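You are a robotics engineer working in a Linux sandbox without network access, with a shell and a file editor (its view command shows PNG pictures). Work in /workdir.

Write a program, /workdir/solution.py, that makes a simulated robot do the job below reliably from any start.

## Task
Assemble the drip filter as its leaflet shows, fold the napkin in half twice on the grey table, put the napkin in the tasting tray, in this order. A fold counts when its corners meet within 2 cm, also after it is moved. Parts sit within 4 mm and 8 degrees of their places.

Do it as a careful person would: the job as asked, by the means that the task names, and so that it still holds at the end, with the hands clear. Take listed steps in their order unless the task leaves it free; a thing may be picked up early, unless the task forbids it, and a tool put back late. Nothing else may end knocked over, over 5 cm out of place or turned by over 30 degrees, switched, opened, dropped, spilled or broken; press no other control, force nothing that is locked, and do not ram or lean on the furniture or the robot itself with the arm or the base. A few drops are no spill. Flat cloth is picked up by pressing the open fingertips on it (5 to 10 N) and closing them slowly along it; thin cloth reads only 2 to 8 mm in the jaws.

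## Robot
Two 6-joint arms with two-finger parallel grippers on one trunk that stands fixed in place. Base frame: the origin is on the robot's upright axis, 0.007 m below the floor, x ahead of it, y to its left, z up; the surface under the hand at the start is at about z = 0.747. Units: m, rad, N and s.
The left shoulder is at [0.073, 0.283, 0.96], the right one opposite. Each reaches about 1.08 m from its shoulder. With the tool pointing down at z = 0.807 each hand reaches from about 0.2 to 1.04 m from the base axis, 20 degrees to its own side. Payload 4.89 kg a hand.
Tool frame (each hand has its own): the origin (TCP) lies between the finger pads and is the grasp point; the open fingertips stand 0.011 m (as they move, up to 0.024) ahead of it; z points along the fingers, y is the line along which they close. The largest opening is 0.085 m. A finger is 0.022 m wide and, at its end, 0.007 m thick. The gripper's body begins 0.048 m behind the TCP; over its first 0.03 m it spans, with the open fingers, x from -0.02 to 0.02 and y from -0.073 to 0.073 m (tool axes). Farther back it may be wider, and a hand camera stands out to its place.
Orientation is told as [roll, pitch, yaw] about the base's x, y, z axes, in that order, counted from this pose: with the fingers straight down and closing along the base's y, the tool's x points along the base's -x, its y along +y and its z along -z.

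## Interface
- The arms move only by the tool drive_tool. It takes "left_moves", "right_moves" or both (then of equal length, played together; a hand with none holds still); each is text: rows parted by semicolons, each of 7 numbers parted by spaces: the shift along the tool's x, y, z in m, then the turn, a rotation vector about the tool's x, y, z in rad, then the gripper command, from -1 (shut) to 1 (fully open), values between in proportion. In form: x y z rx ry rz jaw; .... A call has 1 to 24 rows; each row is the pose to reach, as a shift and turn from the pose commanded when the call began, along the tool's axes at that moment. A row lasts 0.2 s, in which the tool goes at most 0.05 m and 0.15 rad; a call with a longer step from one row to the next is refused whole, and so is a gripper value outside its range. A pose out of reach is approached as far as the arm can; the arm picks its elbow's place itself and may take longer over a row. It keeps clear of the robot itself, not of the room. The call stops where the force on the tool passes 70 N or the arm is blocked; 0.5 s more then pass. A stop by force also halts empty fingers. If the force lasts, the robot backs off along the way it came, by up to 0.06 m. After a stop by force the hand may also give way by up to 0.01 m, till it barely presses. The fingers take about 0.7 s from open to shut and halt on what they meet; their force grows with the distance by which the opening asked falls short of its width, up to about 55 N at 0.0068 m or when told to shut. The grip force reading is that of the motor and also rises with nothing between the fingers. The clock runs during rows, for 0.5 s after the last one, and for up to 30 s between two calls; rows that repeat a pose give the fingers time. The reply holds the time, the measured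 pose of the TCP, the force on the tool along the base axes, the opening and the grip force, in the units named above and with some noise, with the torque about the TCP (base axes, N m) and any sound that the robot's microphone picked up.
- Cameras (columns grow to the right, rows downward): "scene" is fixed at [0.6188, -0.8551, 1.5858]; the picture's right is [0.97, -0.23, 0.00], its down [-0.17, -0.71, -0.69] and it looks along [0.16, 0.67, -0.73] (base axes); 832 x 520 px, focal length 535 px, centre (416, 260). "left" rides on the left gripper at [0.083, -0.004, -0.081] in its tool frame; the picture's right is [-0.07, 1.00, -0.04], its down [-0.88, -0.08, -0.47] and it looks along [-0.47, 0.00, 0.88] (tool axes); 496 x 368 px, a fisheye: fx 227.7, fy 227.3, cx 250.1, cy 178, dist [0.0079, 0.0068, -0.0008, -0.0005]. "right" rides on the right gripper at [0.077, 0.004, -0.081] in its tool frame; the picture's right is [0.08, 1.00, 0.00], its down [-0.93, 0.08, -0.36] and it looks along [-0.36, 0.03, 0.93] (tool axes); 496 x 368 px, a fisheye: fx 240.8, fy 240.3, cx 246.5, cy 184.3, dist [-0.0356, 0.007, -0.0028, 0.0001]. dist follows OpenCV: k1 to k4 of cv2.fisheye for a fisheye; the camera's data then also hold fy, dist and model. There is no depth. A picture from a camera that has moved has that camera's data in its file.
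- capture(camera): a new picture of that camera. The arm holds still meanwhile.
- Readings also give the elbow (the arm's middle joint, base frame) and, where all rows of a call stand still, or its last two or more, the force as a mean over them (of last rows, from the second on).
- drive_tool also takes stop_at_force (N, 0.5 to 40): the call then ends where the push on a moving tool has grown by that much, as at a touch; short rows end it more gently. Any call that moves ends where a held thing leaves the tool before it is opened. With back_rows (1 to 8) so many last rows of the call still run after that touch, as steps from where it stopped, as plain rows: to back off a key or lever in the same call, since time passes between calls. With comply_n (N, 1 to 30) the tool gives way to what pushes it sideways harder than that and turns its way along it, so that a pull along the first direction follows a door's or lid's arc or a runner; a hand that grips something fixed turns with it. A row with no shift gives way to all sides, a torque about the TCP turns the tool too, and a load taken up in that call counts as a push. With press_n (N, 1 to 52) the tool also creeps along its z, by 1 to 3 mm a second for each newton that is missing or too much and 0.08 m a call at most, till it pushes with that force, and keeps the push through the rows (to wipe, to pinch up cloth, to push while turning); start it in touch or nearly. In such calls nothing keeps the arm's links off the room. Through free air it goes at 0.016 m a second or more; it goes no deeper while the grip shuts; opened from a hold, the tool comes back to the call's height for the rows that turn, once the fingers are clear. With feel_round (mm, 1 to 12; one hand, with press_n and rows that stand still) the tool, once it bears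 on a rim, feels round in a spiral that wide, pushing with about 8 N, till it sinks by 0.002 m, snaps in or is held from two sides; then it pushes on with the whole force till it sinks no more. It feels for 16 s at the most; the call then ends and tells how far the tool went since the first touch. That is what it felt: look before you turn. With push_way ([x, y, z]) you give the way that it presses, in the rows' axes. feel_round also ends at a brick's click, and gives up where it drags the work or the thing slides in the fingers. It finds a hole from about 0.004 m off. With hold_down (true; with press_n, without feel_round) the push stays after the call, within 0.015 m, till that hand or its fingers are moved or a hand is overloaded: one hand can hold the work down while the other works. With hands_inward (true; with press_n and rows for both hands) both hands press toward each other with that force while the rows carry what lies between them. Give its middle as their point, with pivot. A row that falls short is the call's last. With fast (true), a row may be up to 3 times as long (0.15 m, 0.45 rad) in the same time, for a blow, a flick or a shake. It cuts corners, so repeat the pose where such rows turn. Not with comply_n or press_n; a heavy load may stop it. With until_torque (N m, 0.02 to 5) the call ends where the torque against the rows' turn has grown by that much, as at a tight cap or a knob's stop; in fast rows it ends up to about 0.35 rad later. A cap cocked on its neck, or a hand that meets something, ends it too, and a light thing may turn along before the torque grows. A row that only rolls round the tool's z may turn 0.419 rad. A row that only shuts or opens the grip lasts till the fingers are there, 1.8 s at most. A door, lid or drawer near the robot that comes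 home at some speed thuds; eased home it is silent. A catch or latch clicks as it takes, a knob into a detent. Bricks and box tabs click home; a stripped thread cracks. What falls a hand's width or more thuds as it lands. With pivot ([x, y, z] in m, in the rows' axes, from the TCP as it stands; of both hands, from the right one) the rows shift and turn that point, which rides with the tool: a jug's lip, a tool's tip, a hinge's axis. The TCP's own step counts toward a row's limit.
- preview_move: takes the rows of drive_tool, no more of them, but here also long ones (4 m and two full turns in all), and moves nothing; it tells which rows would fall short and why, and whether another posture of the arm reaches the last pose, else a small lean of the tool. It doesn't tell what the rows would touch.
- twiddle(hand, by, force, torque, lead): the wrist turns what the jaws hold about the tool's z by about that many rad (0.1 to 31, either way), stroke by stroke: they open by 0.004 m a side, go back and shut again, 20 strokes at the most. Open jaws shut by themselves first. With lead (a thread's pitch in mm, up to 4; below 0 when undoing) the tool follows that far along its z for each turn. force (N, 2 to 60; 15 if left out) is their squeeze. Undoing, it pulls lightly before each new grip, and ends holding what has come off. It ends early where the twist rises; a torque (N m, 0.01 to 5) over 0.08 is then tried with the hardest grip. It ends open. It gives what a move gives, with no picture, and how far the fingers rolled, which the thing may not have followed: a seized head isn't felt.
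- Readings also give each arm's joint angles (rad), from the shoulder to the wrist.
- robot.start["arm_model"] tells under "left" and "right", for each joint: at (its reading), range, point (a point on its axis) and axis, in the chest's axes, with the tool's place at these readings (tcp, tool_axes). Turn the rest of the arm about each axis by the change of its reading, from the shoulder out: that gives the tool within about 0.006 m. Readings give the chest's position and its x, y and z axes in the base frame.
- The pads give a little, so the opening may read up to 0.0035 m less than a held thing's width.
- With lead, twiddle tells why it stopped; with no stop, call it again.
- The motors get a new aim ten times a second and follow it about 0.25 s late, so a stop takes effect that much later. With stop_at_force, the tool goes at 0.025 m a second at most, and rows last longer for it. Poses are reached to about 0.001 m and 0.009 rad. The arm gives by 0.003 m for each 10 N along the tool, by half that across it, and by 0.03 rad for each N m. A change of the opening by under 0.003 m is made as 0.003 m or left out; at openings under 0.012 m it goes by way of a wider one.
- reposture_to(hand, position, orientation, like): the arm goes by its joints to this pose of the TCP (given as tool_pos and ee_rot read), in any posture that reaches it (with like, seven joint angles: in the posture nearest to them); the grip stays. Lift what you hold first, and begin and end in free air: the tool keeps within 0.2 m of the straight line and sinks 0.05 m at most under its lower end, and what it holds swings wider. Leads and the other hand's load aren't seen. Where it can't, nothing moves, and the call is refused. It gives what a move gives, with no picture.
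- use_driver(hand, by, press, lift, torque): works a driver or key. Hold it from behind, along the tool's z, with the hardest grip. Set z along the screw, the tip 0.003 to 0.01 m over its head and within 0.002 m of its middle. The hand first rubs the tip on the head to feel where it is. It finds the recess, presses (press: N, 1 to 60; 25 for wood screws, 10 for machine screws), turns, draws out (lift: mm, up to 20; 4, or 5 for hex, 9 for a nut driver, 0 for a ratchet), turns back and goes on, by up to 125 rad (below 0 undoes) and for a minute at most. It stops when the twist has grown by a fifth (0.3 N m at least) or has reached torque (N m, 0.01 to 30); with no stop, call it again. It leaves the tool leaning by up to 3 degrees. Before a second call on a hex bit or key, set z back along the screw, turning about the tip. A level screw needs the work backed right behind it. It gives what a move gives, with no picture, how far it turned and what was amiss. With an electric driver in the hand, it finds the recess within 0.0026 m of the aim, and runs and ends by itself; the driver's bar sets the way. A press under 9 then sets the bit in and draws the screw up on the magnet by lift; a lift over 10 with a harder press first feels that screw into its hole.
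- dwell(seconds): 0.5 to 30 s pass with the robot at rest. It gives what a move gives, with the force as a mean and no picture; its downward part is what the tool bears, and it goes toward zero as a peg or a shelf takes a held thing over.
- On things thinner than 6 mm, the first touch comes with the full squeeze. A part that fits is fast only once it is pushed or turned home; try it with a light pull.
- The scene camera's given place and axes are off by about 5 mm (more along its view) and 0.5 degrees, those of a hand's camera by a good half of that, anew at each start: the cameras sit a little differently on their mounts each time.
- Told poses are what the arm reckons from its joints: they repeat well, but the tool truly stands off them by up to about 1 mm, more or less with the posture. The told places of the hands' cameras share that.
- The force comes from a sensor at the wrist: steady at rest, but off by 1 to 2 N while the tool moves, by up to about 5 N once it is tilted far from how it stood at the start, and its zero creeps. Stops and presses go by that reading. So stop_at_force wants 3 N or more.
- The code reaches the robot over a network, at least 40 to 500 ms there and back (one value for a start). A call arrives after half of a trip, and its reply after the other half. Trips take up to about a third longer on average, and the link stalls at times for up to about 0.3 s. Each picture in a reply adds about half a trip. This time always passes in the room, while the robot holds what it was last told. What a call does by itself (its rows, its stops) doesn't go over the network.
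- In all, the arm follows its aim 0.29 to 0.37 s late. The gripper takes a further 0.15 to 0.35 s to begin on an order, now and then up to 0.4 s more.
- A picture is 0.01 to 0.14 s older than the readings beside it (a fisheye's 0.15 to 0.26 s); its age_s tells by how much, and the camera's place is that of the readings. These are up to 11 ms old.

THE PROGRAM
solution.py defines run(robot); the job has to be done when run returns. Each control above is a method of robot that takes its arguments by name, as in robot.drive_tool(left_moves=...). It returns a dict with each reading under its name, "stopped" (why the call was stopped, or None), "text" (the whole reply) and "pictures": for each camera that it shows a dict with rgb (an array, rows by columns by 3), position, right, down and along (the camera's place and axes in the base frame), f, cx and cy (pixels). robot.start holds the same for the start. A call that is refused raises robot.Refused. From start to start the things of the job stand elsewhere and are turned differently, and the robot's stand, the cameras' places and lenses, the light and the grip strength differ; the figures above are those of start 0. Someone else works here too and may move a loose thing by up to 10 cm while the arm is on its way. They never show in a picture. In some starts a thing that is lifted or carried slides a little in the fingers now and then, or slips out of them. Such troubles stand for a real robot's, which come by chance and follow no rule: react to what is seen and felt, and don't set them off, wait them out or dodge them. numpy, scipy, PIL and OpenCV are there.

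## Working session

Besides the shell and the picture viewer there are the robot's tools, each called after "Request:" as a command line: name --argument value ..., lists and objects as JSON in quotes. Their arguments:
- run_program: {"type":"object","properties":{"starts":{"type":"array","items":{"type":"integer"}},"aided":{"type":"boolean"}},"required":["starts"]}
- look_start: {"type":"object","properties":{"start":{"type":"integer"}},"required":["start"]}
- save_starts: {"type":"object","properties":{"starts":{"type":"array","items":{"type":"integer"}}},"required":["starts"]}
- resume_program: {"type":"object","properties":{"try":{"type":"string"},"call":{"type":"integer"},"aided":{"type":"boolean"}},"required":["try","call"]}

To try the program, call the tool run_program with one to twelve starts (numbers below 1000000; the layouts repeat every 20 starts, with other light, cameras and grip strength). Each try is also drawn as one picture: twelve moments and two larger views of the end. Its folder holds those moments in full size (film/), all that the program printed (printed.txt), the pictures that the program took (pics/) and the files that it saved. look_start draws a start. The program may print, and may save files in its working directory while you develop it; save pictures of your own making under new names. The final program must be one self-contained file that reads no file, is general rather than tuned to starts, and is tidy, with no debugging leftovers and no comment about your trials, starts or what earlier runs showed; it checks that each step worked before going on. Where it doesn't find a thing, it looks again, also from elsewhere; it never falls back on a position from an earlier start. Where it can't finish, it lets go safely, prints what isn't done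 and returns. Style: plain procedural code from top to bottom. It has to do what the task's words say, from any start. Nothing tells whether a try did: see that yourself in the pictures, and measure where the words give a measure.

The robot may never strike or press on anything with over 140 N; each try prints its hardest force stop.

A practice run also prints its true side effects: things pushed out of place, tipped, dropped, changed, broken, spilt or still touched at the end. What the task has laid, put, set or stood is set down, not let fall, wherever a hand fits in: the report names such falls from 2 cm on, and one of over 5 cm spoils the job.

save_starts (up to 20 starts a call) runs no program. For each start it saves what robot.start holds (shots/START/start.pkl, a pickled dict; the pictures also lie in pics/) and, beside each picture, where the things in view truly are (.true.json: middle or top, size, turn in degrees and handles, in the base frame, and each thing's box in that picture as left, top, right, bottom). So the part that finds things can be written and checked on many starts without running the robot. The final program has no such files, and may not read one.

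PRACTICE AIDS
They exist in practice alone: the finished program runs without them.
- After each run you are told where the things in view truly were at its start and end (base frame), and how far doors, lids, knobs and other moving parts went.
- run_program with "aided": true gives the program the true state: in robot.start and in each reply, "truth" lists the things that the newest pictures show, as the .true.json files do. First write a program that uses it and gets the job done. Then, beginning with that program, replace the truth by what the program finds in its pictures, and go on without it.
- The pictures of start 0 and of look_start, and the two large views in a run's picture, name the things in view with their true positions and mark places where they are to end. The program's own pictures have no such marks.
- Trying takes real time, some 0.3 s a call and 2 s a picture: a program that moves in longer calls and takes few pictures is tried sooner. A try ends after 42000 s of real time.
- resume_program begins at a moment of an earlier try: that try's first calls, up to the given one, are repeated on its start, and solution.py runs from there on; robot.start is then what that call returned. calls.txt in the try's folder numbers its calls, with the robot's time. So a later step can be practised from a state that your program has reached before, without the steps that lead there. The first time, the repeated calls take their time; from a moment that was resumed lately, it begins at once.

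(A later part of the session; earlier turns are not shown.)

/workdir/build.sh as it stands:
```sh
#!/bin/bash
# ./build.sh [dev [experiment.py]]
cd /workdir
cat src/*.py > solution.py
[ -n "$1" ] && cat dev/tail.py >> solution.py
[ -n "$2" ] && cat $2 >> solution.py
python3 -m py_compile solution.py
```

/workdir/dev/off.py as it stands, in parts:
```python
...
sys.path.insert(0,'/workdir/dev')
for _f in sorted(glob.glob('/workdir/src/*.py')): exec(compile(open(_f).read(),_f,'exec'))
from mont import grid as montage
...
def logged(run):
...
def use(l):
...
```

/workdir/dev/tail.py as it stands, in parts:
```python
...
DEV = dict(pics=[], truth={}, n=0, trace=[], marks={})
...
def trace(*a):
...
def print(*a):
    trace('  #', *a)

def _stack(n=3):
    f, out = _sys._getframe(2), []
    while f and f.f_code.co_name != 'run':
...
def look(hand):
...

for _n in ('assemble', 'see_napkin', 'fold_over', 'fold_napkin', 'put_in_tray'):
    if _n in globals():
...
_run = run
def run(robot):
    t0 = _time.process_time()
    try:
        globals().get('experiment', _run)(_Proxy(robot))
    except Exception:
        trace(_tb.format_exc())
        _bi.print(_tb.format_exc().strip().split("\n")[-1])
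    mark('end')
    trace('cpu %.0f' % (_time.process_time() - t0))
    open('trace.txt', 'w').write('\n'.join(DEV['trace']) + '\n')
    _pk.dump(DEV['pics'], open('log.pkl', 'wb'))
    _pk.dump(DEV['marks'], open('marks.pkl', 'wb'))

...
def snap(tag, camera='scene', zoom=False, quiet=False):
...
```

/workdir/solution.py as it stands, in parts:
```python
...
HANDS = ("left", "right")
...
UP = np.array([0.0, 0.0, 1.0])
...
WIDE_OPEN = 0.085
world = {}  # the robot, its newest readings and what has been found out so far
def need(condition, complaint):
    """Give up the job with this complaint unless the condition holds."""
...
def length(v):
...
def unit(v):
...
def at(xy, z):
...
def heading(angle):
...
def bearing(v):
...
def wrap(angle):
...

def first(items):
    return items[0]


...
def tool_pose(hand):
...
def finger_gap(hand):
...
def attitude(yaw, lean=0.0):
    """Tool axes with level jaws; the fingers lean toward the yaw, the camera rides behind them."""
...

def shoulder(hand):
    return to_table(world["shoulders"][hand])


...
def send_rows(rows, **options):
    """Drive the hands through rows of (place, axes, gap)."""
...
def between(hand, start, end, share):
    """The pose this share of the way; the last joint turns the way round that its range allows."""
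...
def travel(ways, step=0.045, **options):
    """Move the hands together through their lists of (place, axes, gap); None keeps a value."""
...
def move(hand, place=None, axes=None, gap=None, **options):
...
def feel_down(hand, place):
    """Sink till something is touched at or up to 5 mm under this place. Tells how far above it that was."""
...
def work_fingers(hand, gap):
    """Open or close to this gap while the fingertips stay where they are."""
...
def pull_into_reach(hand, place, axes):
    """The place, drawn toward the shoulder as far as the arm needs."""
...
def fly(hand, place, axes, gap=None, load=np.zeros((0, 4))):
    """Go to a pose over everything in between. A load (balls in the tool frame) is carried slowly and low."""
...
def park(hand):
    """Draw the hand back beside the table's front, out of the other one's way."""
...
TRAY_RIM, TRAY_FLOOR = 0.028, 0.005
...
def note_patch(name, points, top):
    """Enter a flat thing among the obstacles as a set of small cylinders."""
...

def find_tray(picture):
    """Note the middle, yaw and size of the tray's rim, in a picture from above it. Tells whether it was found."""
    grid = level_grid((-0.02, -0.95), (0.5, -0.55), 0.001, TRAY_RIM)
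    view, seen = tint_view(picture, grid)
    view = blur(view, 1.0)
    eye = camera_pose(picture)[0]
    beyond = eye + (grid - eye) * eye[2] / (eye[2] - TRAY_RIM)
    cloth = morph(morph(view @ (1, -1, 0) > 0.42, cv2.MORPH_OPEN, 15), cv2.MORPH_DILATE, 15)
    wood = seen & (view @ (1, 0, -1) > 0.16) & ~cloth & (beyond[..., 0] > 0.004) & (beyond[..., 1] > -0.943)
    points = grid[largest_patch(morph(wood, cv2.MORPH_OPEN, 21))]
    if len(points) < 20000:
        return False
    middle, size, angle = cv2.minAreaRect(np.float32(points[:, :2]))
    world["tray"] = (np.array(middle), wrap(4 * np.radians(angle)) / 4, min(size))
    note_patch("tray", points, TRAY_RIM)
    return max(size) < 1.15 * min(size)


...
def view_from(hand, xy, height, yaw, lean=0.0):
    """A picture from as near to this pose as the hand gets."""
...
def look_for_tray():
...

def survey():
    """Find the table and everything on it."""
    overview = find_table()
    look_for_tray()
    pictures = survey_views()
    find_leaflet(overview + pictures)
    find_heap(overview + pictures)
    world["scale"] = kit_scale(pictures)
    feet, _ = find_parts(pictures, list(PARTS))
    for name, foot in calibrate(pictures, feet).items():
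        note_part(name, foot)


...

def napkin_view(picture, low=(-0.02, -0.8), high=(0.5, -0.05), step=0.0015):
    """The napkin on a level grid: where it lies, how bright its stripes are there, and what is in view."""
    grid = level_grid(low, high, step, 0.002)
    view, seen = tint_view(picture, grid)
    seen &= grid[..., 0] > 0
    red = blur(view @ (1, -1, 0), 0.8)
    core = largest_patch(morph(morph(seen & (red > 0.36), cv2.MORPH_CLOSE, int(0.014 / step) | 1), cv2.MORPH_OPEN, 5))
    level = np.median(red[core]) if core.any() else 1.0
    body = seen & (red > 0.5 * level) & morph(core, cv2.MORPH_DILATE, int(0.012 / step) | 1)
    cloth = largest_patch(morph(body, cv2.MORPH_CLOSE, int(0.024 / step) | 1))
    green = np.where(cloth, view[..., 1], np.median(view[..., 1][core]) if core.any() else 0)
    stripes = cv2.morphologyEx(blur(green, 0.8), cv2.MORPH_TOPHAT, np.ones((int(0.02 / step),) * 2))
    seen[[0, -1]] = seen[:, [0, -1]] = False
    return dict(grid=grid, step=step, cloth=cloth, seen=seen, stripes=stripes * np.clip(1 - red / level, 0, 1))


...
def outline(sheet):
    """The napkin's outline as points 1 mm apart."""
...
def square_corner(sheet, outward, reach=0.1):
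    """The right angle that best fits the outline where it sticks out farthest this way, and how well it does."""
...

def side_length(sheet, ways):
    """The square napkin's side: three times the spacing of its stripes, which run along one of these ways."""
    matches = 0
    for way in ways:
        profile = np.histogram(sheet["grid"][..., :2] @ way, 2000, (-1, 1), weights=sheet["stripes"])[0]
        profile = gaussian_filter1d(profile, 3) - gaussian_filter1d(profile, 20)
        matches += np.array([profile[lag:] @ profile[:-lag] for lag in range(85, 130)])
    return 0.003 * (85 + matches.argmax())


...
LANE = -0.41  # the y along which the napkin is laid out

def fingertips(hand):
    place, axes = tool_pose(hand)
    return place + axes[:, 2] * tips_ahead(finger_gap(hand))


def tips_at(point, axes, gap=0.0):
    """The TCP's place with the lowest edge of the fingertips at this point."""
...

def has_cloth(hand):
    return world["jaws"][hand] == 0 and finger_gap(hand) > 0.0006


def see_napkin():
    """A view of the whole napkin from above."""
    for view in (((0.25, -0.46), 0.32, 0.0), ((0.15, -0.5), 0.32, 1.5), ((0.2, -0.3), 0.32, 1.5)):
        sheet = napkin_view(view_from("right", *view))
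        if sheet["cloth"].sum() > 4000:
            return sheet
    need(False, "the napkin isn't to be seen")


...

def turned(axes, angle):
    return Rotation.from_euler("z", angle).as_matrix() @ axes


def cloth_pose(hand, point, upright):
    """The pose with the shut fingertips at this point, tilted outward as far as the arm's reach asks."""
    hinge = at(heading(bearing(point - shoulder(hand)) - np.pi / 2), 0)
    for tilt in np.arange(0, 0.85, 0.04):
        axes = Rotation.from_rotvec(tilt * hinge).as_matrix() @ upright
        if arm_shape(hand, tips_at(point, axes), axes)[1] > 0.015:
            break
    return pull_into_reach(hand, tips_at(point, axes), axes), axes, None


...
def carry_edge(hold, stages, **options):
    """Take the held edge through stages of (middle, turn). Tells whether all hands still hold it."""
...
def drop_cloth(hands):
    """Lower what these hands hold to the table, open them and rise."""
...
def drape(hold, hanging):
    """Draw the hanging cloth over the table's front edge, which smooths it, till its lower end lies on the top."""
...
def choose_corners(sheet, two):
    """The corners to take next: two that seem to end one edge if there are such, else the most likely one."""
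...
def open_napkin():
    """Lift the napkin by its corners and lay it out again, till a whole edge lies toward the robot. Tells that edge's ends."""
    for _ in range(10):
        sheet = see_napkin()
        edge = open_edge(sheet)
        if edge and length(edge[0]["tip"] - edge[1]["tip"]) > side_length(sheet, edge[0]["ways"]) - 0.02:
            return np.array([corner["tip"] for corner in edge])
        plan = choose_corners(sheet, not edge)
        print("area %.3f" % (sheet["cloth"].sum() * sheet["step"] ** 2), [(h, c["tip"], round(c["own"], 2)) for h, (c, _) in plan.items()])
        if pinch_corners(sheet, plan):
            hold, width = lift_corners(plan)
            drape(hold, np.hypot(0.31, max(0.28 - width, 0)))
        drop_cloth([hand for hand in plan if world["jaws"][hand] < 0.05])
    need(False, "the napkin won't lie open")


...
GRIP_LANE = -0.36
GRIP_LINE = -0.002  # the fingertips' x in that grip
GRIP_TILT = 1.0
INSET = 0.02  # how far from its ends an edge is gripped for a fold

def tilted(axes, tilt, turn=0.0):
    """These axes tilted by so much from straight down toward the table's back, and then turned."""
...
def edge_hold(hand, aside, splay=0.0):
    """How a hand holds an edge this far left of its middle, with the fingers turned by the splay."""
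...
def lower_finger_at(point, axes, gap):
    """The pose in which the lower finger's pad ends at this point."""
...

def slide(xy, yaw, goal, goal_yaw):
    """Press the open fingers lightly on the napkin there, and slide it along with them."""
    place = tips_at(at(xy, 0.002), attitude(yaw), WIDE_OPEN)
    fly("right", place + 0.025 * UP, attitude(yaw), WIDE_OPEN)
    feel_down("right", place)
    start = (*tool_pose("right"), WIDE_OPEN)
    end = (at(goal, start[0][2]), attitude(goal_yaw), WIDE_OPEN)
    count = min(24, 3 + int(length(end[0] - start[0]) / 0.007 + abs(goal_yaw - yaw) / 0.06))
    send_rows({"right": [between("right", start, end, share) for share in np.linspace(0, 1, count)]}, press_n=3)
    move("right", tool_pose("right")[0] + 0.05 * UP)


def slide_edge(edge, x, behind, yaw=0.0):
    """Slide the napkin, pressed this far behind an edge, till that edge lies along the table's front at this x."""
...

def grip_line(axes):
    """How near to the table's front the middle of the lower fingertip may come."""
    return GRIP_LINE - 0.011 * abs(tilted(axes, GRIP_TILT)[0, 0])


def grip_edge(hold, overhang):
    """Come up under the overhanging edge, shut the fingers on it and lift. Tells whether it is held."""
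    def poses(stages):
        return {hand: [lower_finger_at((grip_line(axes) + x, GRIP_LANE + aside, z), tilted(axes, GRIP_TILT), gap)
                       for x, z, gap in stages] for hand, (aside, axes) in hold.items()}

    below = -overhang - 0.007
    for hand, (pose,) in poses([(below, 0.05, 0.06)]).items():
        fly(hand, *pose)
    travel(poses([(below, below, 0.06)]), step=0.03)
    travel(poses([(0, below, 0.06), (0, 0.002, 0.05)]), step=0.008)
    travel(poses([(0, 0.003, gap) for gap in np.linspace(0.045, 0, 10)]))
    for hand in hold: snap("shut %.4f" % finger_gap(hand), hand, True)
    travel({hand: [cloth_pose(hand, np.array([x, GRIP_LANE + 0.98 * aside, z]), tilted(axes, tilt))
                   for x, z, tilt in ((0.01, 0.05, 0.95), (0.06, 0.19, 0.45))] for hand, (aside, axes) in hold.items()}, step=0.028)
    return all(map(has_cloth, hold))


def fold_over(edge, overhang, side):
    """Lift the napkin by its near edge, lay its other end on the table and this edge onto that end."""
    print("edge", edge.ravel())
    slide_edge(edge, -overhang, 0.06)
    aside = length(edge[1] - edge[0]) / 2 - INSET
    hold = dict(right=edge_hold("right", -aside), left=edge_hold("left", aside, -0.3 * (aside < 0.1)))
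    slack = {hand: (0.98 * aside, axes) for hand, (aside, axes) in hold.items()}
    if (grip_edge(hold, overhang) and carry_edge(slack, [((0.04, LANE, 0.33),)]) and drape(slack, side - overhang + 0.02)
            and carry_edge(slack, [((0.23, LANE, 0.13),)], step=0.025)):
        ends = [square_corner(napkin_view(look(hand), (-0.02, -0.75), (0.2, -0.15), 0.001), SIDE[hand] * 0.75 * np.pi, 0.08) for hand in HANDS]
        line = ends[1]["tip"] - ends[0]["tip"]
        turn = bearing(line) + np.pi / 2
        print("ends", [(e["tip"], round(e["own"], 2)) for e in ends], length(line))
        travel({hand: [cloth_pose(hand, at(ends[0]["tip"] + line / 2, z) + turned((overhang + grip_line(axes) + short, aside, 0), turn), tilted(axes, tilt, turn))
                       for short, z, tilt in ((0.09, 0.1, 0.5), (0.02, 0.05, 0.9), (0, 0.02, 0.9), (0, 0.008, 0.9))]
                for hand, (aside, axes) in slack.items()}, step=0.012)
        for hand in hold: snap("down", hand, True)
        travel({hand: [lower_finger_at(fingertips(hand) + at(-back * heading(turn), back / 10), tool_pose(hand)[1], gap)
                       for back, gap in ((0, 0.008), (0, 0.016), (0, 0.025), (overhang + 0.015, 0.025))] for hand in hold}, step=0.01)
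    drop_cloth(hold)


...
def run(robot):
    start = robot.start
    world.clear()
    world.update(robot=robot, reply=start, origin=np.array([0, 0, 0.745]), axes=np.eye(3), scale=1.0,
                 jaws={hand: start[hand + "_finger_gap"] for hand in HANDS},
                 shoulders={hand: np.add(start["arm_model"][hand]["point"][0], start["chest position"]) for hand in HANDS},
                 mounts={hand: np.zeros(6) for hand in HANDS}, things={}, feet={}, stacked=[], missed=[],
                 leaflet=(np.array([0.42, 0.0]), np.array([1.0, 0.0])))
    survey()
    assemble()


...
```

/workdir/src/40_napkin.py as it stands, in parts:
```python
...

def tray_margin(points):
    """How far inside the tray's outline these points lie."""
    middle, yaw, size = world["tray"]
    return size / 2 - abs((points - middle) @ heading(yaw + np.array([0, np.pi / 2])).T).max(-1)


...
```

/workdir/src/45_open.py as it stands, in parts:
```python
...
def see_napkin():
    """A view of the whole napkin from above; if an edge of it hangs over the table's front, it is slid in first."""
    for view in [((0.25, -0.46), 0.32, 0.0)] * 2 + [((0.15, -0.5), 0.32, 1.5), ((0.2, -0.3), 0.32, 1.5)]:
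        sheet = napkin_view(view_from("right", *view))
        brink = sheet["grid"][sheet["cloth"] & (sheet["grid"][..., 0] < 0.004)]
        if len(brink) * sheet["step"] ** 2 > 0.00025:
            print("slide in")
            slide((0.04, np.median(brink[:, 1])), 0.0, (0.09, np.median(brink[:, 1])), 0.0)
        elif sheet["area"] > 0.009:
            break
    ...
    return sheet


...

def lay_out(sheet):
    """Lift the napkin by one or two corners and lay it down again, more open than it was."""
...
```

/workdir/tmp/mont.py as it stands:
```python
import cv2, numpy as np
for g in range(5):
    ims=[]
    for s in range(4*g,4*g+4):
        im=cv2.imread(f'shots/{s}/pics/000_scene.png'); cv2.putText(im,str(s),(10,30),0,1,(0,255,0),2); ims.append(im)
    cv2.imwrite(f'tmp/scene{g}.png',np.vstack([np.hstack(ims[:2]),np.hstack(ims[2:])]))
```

```bash
cd /workdir && cat > dev/ed.py <<'E'
def sub(path, old, new):
    s=open(path).read(); assert s.count(old)==1,(path,old[:40],s.count(old)); open(path,'w').write(s.replace(old,new))
def cut(path, start, end, new):
    s=open(path).read(); i=s.index(start); j=s.index(end,i) if end else len(s); open(path,'w').write(s[:i]+new+s[j:])
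H,M,V,A,N,O,F,J=['/workdir/src/'+n+'.py' for n in '00_head 10_motion 20_vision 30_assembly 40_napkin 45_open 47_fold 50_main'.split()]
E
python3 - <<'E'
exec(open('dev/ed.py').read())
cut(N,'def side_length(',None,'''def side_length(sheet, edge):
    """The square napkin's side: three times the spacing of its stripes, which run along or across this edge."""
    matches = 0
    for way in heading(bearing(edge[1] - edge[0]) + np.array([0, np.pi / 2])):
        profile = np.histogram(sheet["grid"][..., :2] @ way, 2000, (-1, 1), weights=sheet["stripes"])[0]
        profile = gaussian_filter1d(profile, 3) - gaussian_filter1d(profile, 20)
        matches += np.array([profile[lag:] @ profile[:-lag] for lag in range(85, 130)])
    print("side %.3f" % (0.003 * (85 + matches.argmax())))
    return 0.003 * (85 + matches.argmax())


def near_edge(left_sheet, right_sheet):
    """The ends of the napkin's near edge, each from its own view, its length, and whether it is straight and square."""
    if min(left_sheet["area"], right_sheet["area"]) < 0.004:
        return None, 0.0, False
    left, right = square_corner(left_sheet, 0.75 * np.pi), square_corner(right_sheet, -0.75 * np.pi)
    line = right["tip"] - left["tip"]
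    straight = min(left["ways"][0] @ unit(line), -right["ways"][1] @ unit(line))
    print("edge %.3f straight %.3f own %.2f %.2f" % (length(line), straight, left["own"], right["own"]), left["tip"], right["tip"])
    return np.array([left["tip"], right["tip"]]), length(line), straight > 0.98 and min(left["own"], right["own"]) > 0.7


def rectangle(sheet, width, depth):
    """The napkin's corners if it is a rectangle of about this size; the first two end its near or left short side."""
    angle = np.radians(cv2.minAreaRect(np.float32(outline(sheet)))[2])
    for turn in sorted(wrap(angle + np.pi / 2 * np.arange(4)), key=lambda turn: abs(turn + 0.5))[:2]:
        corners = np.array([square_corner(sheet, turn + way * np.pi)["tip"] for way in (0.75, -0.75, -0.25, 0.25)])
        sides = length(corners - np.roll(corners, -1, 0))
        print("sides", sides, "of %.3f %.3f area %.2f" % (width, depth, sheet["area"] / (width * depth)))
        if abs(sides - (width, depth, width, depth)).max() < 0.025 and abs(sheet["area"] / (width * depth) - 1) < 0.2:
            return corners
    return None

''')
cut(O,'def lay_out(','    print("area','''def lay_out(sheet, two):
    """Lift the napkin by one or two corners and lay it down again, more open than it was."""
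    plan = choose_corners(sheet, two)
''')
cut(F,'def slide(xy','def grip_line','''def slide_edge(edge, x, behind):
    """Slide the napkin, pressed this far behind an edge, till that edge lies along the table's front at this x."""
    turn = wrap(bearing(edge[1] - edge[0]) + np.pi / 2)
    slide(edge.mean(0) + behind * heading(turn), (x + behind, GRIP_LANE), -1.06 * turn)


def slide_out(edge, behind, overhang):
    """Slide an edge near to the table's front and, after a close look, out over it. Tells its length, or None."""
    slide_edge(edge, 0.02, behind)
    sheet = napkin_view(view_from("right", (0.07, GRIP_LANE), 0.14, 0.0), (-0.01, -0.65), (0.2, -0.1), 0.001)
    ends, width, _ = near_edge(sheet, sheet)
    if abs(width - length(edge[1] - edge[0])) > 0.025 or length(ends.mean(0) - (0.02, GRIP_LANE)) > 0.05:
        return None
    slide_edge(ends, -overhang, 0.06)
    return width


''')
sub(F,'''    for hand in hold: snap("shut %.4f" % finger_gap(hand), hand, True)
    travel({hand: [cloth_pose(hand, np.array([x, GRIP_LANE + 0.98 * aside, z]), tilted(axes, tilt))
                   for x, z, tilt in ((0.01, 0.05, 0.95), (0.06, 0.19, 0.45))] for hand, (aside, axes) in hold.items()}, step=0.028)
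    return all(map(has_cloth, hold))
''','''    print("shut", [finger_gap(hand) for hand in hold])
    for hand in hold: snap("shut %.4f" % finger_gap(hand), hand, True, True)
    if not all(map(has_cloth, hold)):
        travel(poses([(0, 0.003, 0.015), (0, 0.003, 0.03), (below, 0.003, 0.03)]), step=0.01)
        return False
    travel({hand: [cloth_pose(hand, np.array([x, GRIP_LANE + SLACK * aside, z]), tilted(axes, tilt))
                   for x, z, tilt in ((0.01, 0.05, 0.95), (0.06, 0.19, 0.45))] for hand, (aside, axes) in hold.items()}, step=0.028)
    return True
''')
sub(F,'INSET = 0.02','SLACK = 0.98  # the hands carry an edge a little closer together than they gripped it\nINSET = 0.02')
cut(F,'def fold_over(',None,'''def trailing_edge(hold, width, hanging):
    """Drape the held napkin till its free end lies straight on the table. Tells that end's corners, or None."""
    for _ in range(3):
        carry_edge(hold, [((0.04, LANE, 0.33),)])
        if not (drape(hold, hanging) and carry_edge(hold, [((0.23, LANE, 0.12),), ((0.16, LANE, 0.11),)], step=0.02)):
            break
        ends, seen_width, straight = near_edge(*(napkin_view(look(hand), (-0.02, -0.68), (0.2, -0.15), 0.001) for hand in HANDS))
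        print("true", np.round(corners() * 1000).astype(int).tolist() if DEV["truth"] else "")
        if straight and abs(seen_width - width) < 0.02:
            return ends
    return None


def lay_edge_on(ends, hold, overhang):
    """Lay the held edge onto these corners and draw the lower fingers out from under it."""
    turn = bearing(ends[1] - ends[0]) + np.pi / 2
    travel({hand: [cloth_pose(hand, at(ends.mean(0), z) + turned((overhang + grip_line(axes) + short, aside, 0), turn), tilted(axes, tilt, turn))
                   for short, z, tilt in ((0.09, 0.1, 0.5), (0.02, 0.05, 0.9), (0, 0.02, 0.9), (0, 0.008, 0.9))]
            for hand, (aside, axes) in hold.items()}, step=0.012)
    for hand in hold: snap("down", hand, True, True)
    travel({hand: [lower_finger_at(fingertips(hand) + at(-back * heading(turn), back / 10), tool_pose(hand)[1], gap)
                   for back, gap in ((0, 0.008), (0, 0.016), (0, 0.025), (overhang + 0.015, 0.025))] for hand in hold}, step=0.01)


def fold_over(edge, behind, overhang, side):
    """Lift the napkin by an edge, lay its other end on the table and this edge onto that end. Tells whether it came to that."""
    width = slide_out(edge, behind, overhang)
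    if not width:
        return False
    aside = width / 2 - INSET
    hold = dict(right=edge_hold("right", -aside), left=edge_hold("left", aside, -0.3 * (aside < 0.1)))
    slack = {hand: (SLACK * aside, axes) for hand, (aside, axes) in hold.items()}
    ends = trailing_edge(slack, width, side - overhang + 0.02) if grip_edge(hold, overhang) else None
    if ends is not None:
        lay_edge_on(ends, slack, overhang)
    drop_cloth(hold)
    return ends is not None


def put_in_tray(corners, side):
    """Carry the folded napkin by its open edge and lay it in the tray. Tells whether it lies there, still folded."""
    hand, overhang, aside = "right", 0.026, -0.015
    look_for_tray()
    middle, yaw, size = world["tray"]
    if not slide_out(corners[:2], 0.065, overhang):
        return False
    if grip_edge({hand: edge_hold(hand, aside)}, overhang) and has_cloth(hand):
        home = GRIP_LINE + overhang - length(corners[2] - corners[1]) / 2
        stages = ((size / 2 + 0.02, 0.2, 0.5), (size / 2 + 0.02, 0.15, 0.5), (0.03, 0.07, 0.75), (home + 0.005, 0.04, 0.75), (home, 0.016, 0.75))
        travel({hand: [cloth_pose(hand, at(middle, z) + turned((ahead, aside, 0), yaw), tilted(attitude(np.pi / 2), tilt, yaw))
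                       for ahead, z, tilt in stages]}, step=0.02)
    place, axes = tool_pose(hand)
    move(hand, place + 0.008 * UP, gap=0.022)
    move(hand, place + 0.01 * UP - 0.07 * axes[:, 2], step=0.01)
    sheet = napkin_view(view_from(hand, (0.22, -0.8), 0.27, 0.0))
    corners = rectangle(sheet, side / 2, side / 2) if sheet["area"] > 0.004 else None
    return corners is not None and tray_margin(corners).min() > 0


def serve_napkin():
    """Lay the napkin open, fold it twice and put it in the tray; whenever it isn't as neat as it should be, begin anew."""
    world["things"].pop("napkin", None)
    folds = side = 0
    for _ in range(14):
        sheet = see_napkin()
        corners = rectangle(sheet, side / 2, side / folds) if folds else None
        if corners is None or tray_margin(corners).max() > 0:
            edge, side, straight = near_edge(sheet, sheet)
            flat, folds = straight and sheet["area"] > 0.062, 0
            if flat and side > side_length(sheet, edge) - 0.02:
                folds += fold_over(edge, 0.09, 0.019, side)
            else:
                lay_out(sheet, two=not flat)
        elif folds == 1:
            folds += fold_over(corners[:2], side / 2, 0.023, side)
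        elif put_in_tray(corners, side):
            return
    need(False, "the napkin won't lie neatly")

''')
cut(O,'def slide(','def see_napkin','''def slide(xy, goal, turn=0.0):
    """Press the open fingers lightly on the napkin there, and slide and turn it along with them."""
    place = pull_into_reach("right", tips_at(at(xy, 0.002), attitude(0), WIDE_OPEN), attitude(0))
    park("left")
    fly("right", place + 0.025 * UP, attitude(0), WIDE_OPEN)
    feel_down("right", place)
    start = (*tool_pose("right"), WIDE_OPEN)
    end = (at(goal, start[0][2]) + turned(at(place[:2] - xy, 0), turn), attitude(turn), WIDE_OPEN)
    count = min(24, 3 + int(length(end[0] - start[0]) / 0.007 + abs(turn) / 0.06))
    send_rows({"right": [between("right", start, end, share) for share in np.linspace(0, 1, count)]}, press_n=3)
    move("right", tool_pose("right")[0] + 0.05 * UP)


''')
sub(O,'slide((0.04, np.median(brink[:, 1])), 0.0, (0.09, np.median(brink[:, 1])), 0.0)','slide((0.04, np.median(brink[:, 1])), (0.09, np.median(brink[:, 1])))')
sub(V,'''    note_patch("tray", points, TRAY_RIM)
''','''    note_patch("tray", points[tray_margin(points[:, :2]) < 0.01], TRAY_RIM)
''')
s=open(N).read(); i=s.index('def tray_margin'); j=s.index('def napkin_view'); tm=s[i:j]; open(N,'w').write(s[:i]+s[j:])
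sub(V,'def find_tray(',tm+'def find_tray(')
s=open(O).read(); i=s.index('def turned'); j=s.index('def cloth_pose'); tm=s[i:j]; s=s[:i]+s[j:]
i=s.index('def fingertips'); j=s.index('def has_cloth'); ft=s[i:j]; s=s[:i]+s[j:]; open(O,'w').write(s)
sub(H,'def first(',tm+'def first(')
sub(M,'def shoulder(',ft+'def shoulder(')
cut(J,'def run(robot):','    start = robot','''def withdraw(hand):
    """Set down whatever the hand still holds, let go and draw the hand back."""
    if finger_gap(hand) > world["jaws"][hand] + 0.0008 and world["jaws"][hand] < 0.08:
        move(hand, tips_at(at(fingertips(hand), 0.003), tool_pose(hand)[1], finger_gap(hand)), stop_at_force=4)
        work_fingers(hand, min(finger_gap(hand) + 0.015, WIDE_OPEN))
        move(hand, tool_pose(hand)[0] + 0.06 * UP, step=0.02)
    park(hand)


def attempt(step, *arguments):
    """Run a step. Tells whether it went through, and prints why if it didn't."""
    try:
        step(*arguments)
    except (RuntimeError, world["robot"].Refused) as complaint:
        print("Giving up:", complaint)
        return False
    return True


def run(robot):
''')
cut(J,'    survey()\n',None,'''    if not (attempt(survey) and attempt(assemble)):
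        print("Not done: the filter isn't assembled, and the napkin is neither folded nor in the tray.")
    elif not attempt(serve_napkin):
        print("Not done: the napkin doesn't lie folded in the tray.")
    for hand in HANDS:
        attempt(withdraw, hand)
''')
T='dev/tail.py'
sub(T,"('assemble', 'see_napkin', 'fold_over', 'fold_napkin', 'put_in_tray')","('assemble', 'serve_napkin', 'lay_out', 'fold_over', 'put_in_tray')")
sub(T,'''    trace('  #', *a)
''','''    trace('  #', *a)
    if isinstance(a[0], str) and a[0].startswith('Giving'):
        _bi.print(*a)
''')
E
./build.sh dev && python3 -m pyflakes solution.py 2>/dev/null | head; cat > tmp/t5.py <<'E'
exec(open('/workdir/dev/off.py').read())
np.set_printoptions(precision=3)
for r in ('034','035'):
  for i,l in enumerate(logged(r)):
    p=use(l)
    if 'view_from' in l['where']:
        t=time.time(); sh=napkin_view(p); print(r,i,l['where'],round(sh['area'],4))
        if sh['area']>.004: near_edge(sh,sh); print(rectangle(sh,.165,.33 if sh['area']>.04 else .165), time.time()-t)
E
python3 tmp/t5.py 2>&1 | grep -v "^ \[" | cut -c1-150
```

```text
034 0 view_from<see_napkin<wrapped<open_napkin<fold_napkin 0.0935
edge 0.332 straight 1.000 own 1.00 1.00 [ 0.046 -0.328] [ 0.052 -0.66 ]
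sides [0.332 0.276 0.335 0.277] of 0.165 0.330 area 1.72
sides [0.277 0.332 0.276 0.335] of 0.165 0.330 area 1.72
None 0.0667428970336914
034 1 view_from<near_edge<fold_napkin<wrapped<experiment 0.0723
edge 0.339 straight 0.999 own 1.00 1.00 [ 0.022 -0.192] [ 0.016 -0.531]
sides [0.339 0.264 0.211 0.257] of 0.165 0.330 area 1.33
sides [0.257 0.339 0.264 0.211] of 0.165 0.330 area 1.33
None 0.05554938316345215
034 4 view_from<see_napkin<wrapped<fold_napkin<wrapped 0.0543
edge 0.327 straight 0.999 own 1.00 1.00 [ 0.047 -0.232] [ 0.028 -0.559]
sides [0.327 0.164 0.335 0.16 ] of 0.165 0.330 area 1.00
sides [0.16  0.327 0.164 0.335] of 0.165 0.330 area 1.00
[[ 0.207 -0.236]
034 5 view_from<near_edge<fold_napkin<wrapped<experiment 0.0432
edge 0.165 straight 1.000 own 1.00 1.00 [ 0.019 -0.285] [ 0.022 -0.45 ]
sides [0.165 0.256 0.159 0.266] of 0.165 0.330 area 0.79
sides [0.328 0.165 0.258 0.173] of 0.165 0.330 area 0.79
None 0.046678781509399414
034 7 view_from<see_napkin<wrapped<fold_napkin<wrapped 0.0259
edge 0.161 straight 1.000 own 1.00 0.98 [ 0.031 -0.335] [ 0.031 -0.496]
sides [0.161 0.159 0.161 0.158] of 0.165 0.165 area 0.95
[[ 0.031 -0.335]
034 8 view_from<<genexpr><look_for_tray<put_in_tray<wrapped 0.0265
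edge 0.169 straight 1.000 own 1.00 0.99 [ 0.035 -0.329] [ 0.032 -0.498]
sides [0.169 0.162 0.166 0.154] of 0.165 0.165 area 0.97
[[ 0.035 -0.329]
034 9 view_from<put_in_tray<wrapped<experiment 0.0286
edge 0.167 straight 1.000 own 1.00 1.00 [ 0.158 -0.736] [ 0.185 -0.9  ]
sides [0.167 0.166 0.172 0.167] of 0.165 0.165 area 1.05
[[ 0.158 -0.736]
035 0 view_from<near_edge<experiment 0.0432
edge 0.165 straight 1.000 own 1.00 1.00 [ 0.02  -0.285] [ 0.022 -0.45 ]
sides [0.165 0.257 0.159 0.259] of 0.165 0.330 area 0.79
sides [0.259 0.165 0.261 0.159] of 0.165 0.330 area 0.79
None 0.043561697006225586
035 3 view_from<see_napkin<wrapped<experiment 0.0263
edge 0.164 straight 1.000 own 1.00 1.00 [ 0.026 -0.338] [ 0.036 -0.502]
sides [0.164 0.154 0.168 0.156] of 0.165 0.165 area 0.97
[[ 0.026 -0.338]
035 4 view_from<<genexpr><look_for_tray<put_in_tray<wrapped 0.0266
edge 0.163 straight 1.000 own 0.94 1.00 [ 0.025 -0.34 ] [ 0.035 -0.503]
sides [0.165 0.16  0.175 0.156] of 0.165 0.165 area 0.98
[[ 0.026 -0.338]
035 5 view_from<put_in_tray<wrapped<experiment 0.0294
edge 0.170 straight 1.000 own 1.00 1.00 [ 0.166 -0.734] [ 0.182 -0.903]
sides [0.17  0.164 0.177 0.167] of 0.165 0.165 area 1.08
[[ 0.166 -0.734]
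```

```bash
cd /workdir
./build.sh dev
```

```text
(no output)
```

Request:
run_program --starts '[40,44,54,42]' --aided true

```text
start 40: the program ran to its end; ended at 903 s after 421 calls; force stops 0; side effects: none; picture: runs/036_start40/film.png
truly, at the start (base frame, m): coaster middle [0.932, 0.118, 0.753], turned -28.0 degrees; tasting glass middle [0.859, 0.391, 0.785], turned -75.0 degrees; filter plate middle [0.64, 0.238, 0.755], turned 139.0 degrees; filter cup middle [0.915, 0.199, 0.771], turned -176.0 degrees; filter press middle [0.691, 0.343, 0.766], turned 3.0 degrees; filter lid middle [0.594, 0.333, 0.76], turned 37.0 degrees; napkin middle [0.814, -0.052, 0.763], its own corners [[0.787, -0.008, 0.748], [0.835, 0.043, 0.764], [0.899, -0.027, 0.749], [0.724, -0.156, 0.748]], 31% lying open; grey table top [0.942, 0.0, 0.747], turned -78.0 degrees; tasting tray top [0.867, -0.36, 0.752], turned -78.0 degrees; tower lid middle [0.572, 0.465, 0.761], turned -71.0 degrees; drip spreader middle [0.684, 0.545, 0.756], turned -84.0 degrees; tasting tray middle [0.867, -0.36, 0.762], turned -78.0 degrees; water vessel middle [0.606, 0.595, 0.787], turned -111.0 degrees; coffee cylinder middle [0.828, 0.563, 0.776], turned -54.0 degrees; ceramic filter middle [0.678, 0.619, 0.786], turned -95.0 degrees; drip flask middle [0.797, 0.647, 0.779], turned -123.0 degrees
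truly, at the end (base frame, m): coaster middle [0.799, 0.373, 0.753], turned 10.0 degrees; tasting glass middle [0.799, 0.373, 0.79], turned -76.0 degrees; filter plate middle [0.798, 0.373, 0.83], turned 153.0 degrees; filter cup middle [0.797, 0.373, 0.854], turned -165.0 degrees; filter lid middle [0.796, 0.373, 0.886], turned 43.0 degrees; napkin middle [0.861, -0.364, 0.755], its own corners [[0.813, -0.457, 0.755], [0.816, -0.458, 0.756], [0.792, -0.449, 0.753], [0.796, -0.46, 0.756]], 24% lying open; grey table top [0.942, 0.0, 0.747], turned -78.0 degrees; tasting tray top [0.867, -0.36, 0.752], turned -78.0 degrees; tower lid middle [0.572, 0.465, 0.761], turned -71.0 degrees; water vessel middle [0.606, 0.595, 0.787], turned -111.0 degrees; tower pillar middle [0.589, 0.68, 0.778], turned -99.0 degrees; drip spreader middle [0.684, 0.545, 0.756], turned -84.0 degrees; knurled dome nut middle [0.542, 0.711, 0.758], turned -55.0 degrees; ceramic filter middle [0.678, 0.619, 0.786], turned -95.0 degrees; knurled dome nut middle [0.466, 0.765, 0.758], turned -67.0 degrees; tower pillar middle [0.57, 0.78, 0.778], turned -77.0 degrees

start 44: the program ran to its end; ended at 1454 s after 595 calls; force stops 0; side effects: none; picture: runs/036_start44/film.png
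truly, at the start (base frame, m): coaster middle [0.909, -0.213, 0.749], turned -79.0 degrees; tasting glass middle [1.021, -0.125, 0.781], turned 57.0 degrees; filter plate middle [0.751, -0.133, 0.751], turned -101.0 degrees; filter cup middle [0.903, 0.064, 0.767], turned 7.0 degrees; filter press middle [0.771, 0.125, 0.762], turned 26.0 degrees; filter lid middle [0.734, -0.001, 0.757], turned -128.0 degrees; napkin middle [0.801, -0.357, 0.76], its own corners [[0.788, -0.31, 0.743], [0.811, -0.283, 0.772], [0.919, -0.416, 0.743], [0.699, -0.447, 0.745]], 32% lying open; grey table top [0.918, -0.332, 0.743], turned -99.0 degrees; tasting tray top [0.656, -0.633, 0.748], turned -92.0 degrees; tasting tray middle [0.656, -0.633, 0.758], turned -92.0 degrees; tower lid middle [0.721, 0.299, 0.757], turned -144.0 degrees
truly, at the end (base frame, m): coaster middle [0.859, 0.084, 0.749], turned -80.0 degrees; tasting glass middle [0.859, 0.083, 0.787], turned 75.0 degrees; filter plate middle [0.859, 0.084, 0.828], turned -86.0 degrees; filter cup middle [0.859, 0.085, 0.852], turned 6.0 degrees; filter lid middle [0.859, 0.085, 0.885], turned -119.0 degrees; napkin middle [0.651, -0.64, 0.752], its own corners [[0.566, -0.705, 0.752], [0.572, -0.708, 0.757], [0.565, -0.706, 0.759], [0.575, -0.712, 0.749]], 25% lying open; grey table top [0.918, -0.332, 0.743], turned -99.0 degrees; tasting tray top [0.656, -0.633, 0.748], turned -92.0 degrees; tasting tray middle [0.656, -0.633, 0.758], turned -92.0 degrees; water vessel middle [0.754, 0.376, 0.781], turned -96.0 degrees; knurled dome nut middle [0.755, 0.493, 0.754], turned -105.0 degrees; tower lid middle [0.721, 0.299, 0.757], turned -144.0 degrees

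start 54: the program ran to its end; ended at 990 s after 400 calls; force stops 0; side effects: none; picture: runs/036_start54/film.png
truly, at the start (base frame, m): coaster middle [0.881, -0.226, 0.748], turned 138.0 degrees; tasting glass middle [0.76, -0.01, 0.782], turned -103.0 degrees; filter plate middle [0.742, -0.128, 0.75], turned 108.0 degrees; filter cup middle [0.915, -0.026, 0.767], turned 76.0 degrees; filter press middle [0.602, -0.132, 0.762], turned 73.0 degrees; filter lid middle [0.678, 0.054, 0.756], turned 57.0 degrees; napkin middle [0.778, -0.384, 0.757], its own corners [[0.754, -0.337, 0.742], [0.824, -0.303, 0.742], [0.926, -0.432, 0.742], [0.661, -0.466, 0.743]], 36% lying open; grey table top [0.874, -0.406, 0.741], turned -105.0 degrees; tasting tray top [0.624, -0.686, 0.746], turned -106.0 degrees; tasting tray middle [0.624, -0.686, 0.756], turned -106.0 degrees; tower lid middle [0.807, 0.181, 0.755], turned -64.0 degrees
truly, at the end (base frame, m): coaster middle [0.806, 0.026, 0.748], turned 143.0 degrees; tasting glass middle [0.807, 0.026, 0.788], turned -99.0 degrees; filter plate middle [0.808, 0.026, 0.831], turned 121.0 degrees; filter cup middle [0.809, 0.026, 0.856], turned 85.0 degrees; filter lid middle [0.81, 0.026, 0.891], turned 61.0 degrees; napkin middle [0.616, -0.686, 0.75], its own corners [[0.511, -0.729, 0.747], [0.512, -0.735, 0.748], [0.529, -0.745, 0.747], [0.525, -0.744, 0.749]], 26% lying open; grey table top [0.874, -0.406, 0.741], turned -105.0 degrees; tasting tray top [0.624, -0.686, 0.746], turned -106.0 degrees; tasting tray middle [0.624, -0.686, 0.756], turned -106.0 degrees

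start 42: the program ran to its end; ended at 777 s after 380 calls; force stops 0; side effects: none; picture: runs/036_start42/film.png
truly, at the start (base frame, m): coaster middle [0.728, 0.262, 0.757], turned 108.0 degrees; tasting glass middle [0.911, 0.255, 0.79], turned 14.0 degrees; filter plate middle [0.698, 0.031, 0.759], turned -64.0 degrees; filter cup middle [0.795, -0.025, 0.776], turned 76.0 degrees; filter press middle [0.748, 0.126, 0.771], turned 48.0 degrees; filter lid middle [0.919, 0.13, 0.764], turned -104.0 degrees; napkin middle [0.893, -0.13, 0.769], its own corners [[0.887, -0.081, 0.75], [0.928, -0.029, 0.762], [0.98, -0.127, 0.75], [0.771, -0.206, 0.75]], 25% lying open; grey table top [1.002, -0.096, 0.75], turned -82.0 degrees; tasting tray top [0.925, -0.434, 0.755], turned -84.0 degrees; tower lid middle [0.699, 0.409, 0.764], turned -33.0 degrees; water vessel middle [0.703, 0.52, 0.786], turned -32.0 degrees; coffee cylinder middle [0.829, 0.41, 0.776], turned -52.0 degrees; drip spreader middle [0.778, 0.475, 0.758], turned -97.0 degrees
truly, at the end (base frame, m): coaster middle [0.889, 0.287, 0.757], turned 23.0 degrees; tasting glass middle [0.889, 0.288, 0.797], turned 13.0 degrees; filter plate middle [0.89, 0.289, 0.84], turned -41.0 degrees; filter cup middle [0.889, 0.289, 0.867], turned 102.0 degrees; filter lid middle [0.889, 0.288, 0.901], turned -94.0 degrees; napkin middle [0.914, -0.435, 0.759], its own corners [[0.841, -0.51, 0.758], [0.842, -0.522, 0.759], [0.844, -0.522, 0.755], [0.85, -0.52, 0.756]], 26% lying open; grey table top [1.002, -0.096, 0.75], turned -82.0 degrees; tasting tray top [0.925, -0.434, 0.755], turned -84.0 degrees; knurled dome nut middle [0.598, 0.642, 0.761], turned -76.0 degrees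; water vessel middle [0.703, 0.52, 0.786], turned -32.0 degrees; tower lid middle [0.699, 0.409, 0.764], turned -33.0 degrees; knurled dome nut middle [0.589, 0.709, 0.761], turned -109.0 degrees; tower pillar middle [0.722, 0.627, 0.779], turned -74.0 degrees; tower pillar middle [0.682, 0.707, 0.779], turned -135.0 degrees; drip spreader middle [0.778, 0.475, 0.758], turned -97.0 degrees; ceramic filter middle [0.786, 0.552, 0.788], turned -25.0 degrees
```

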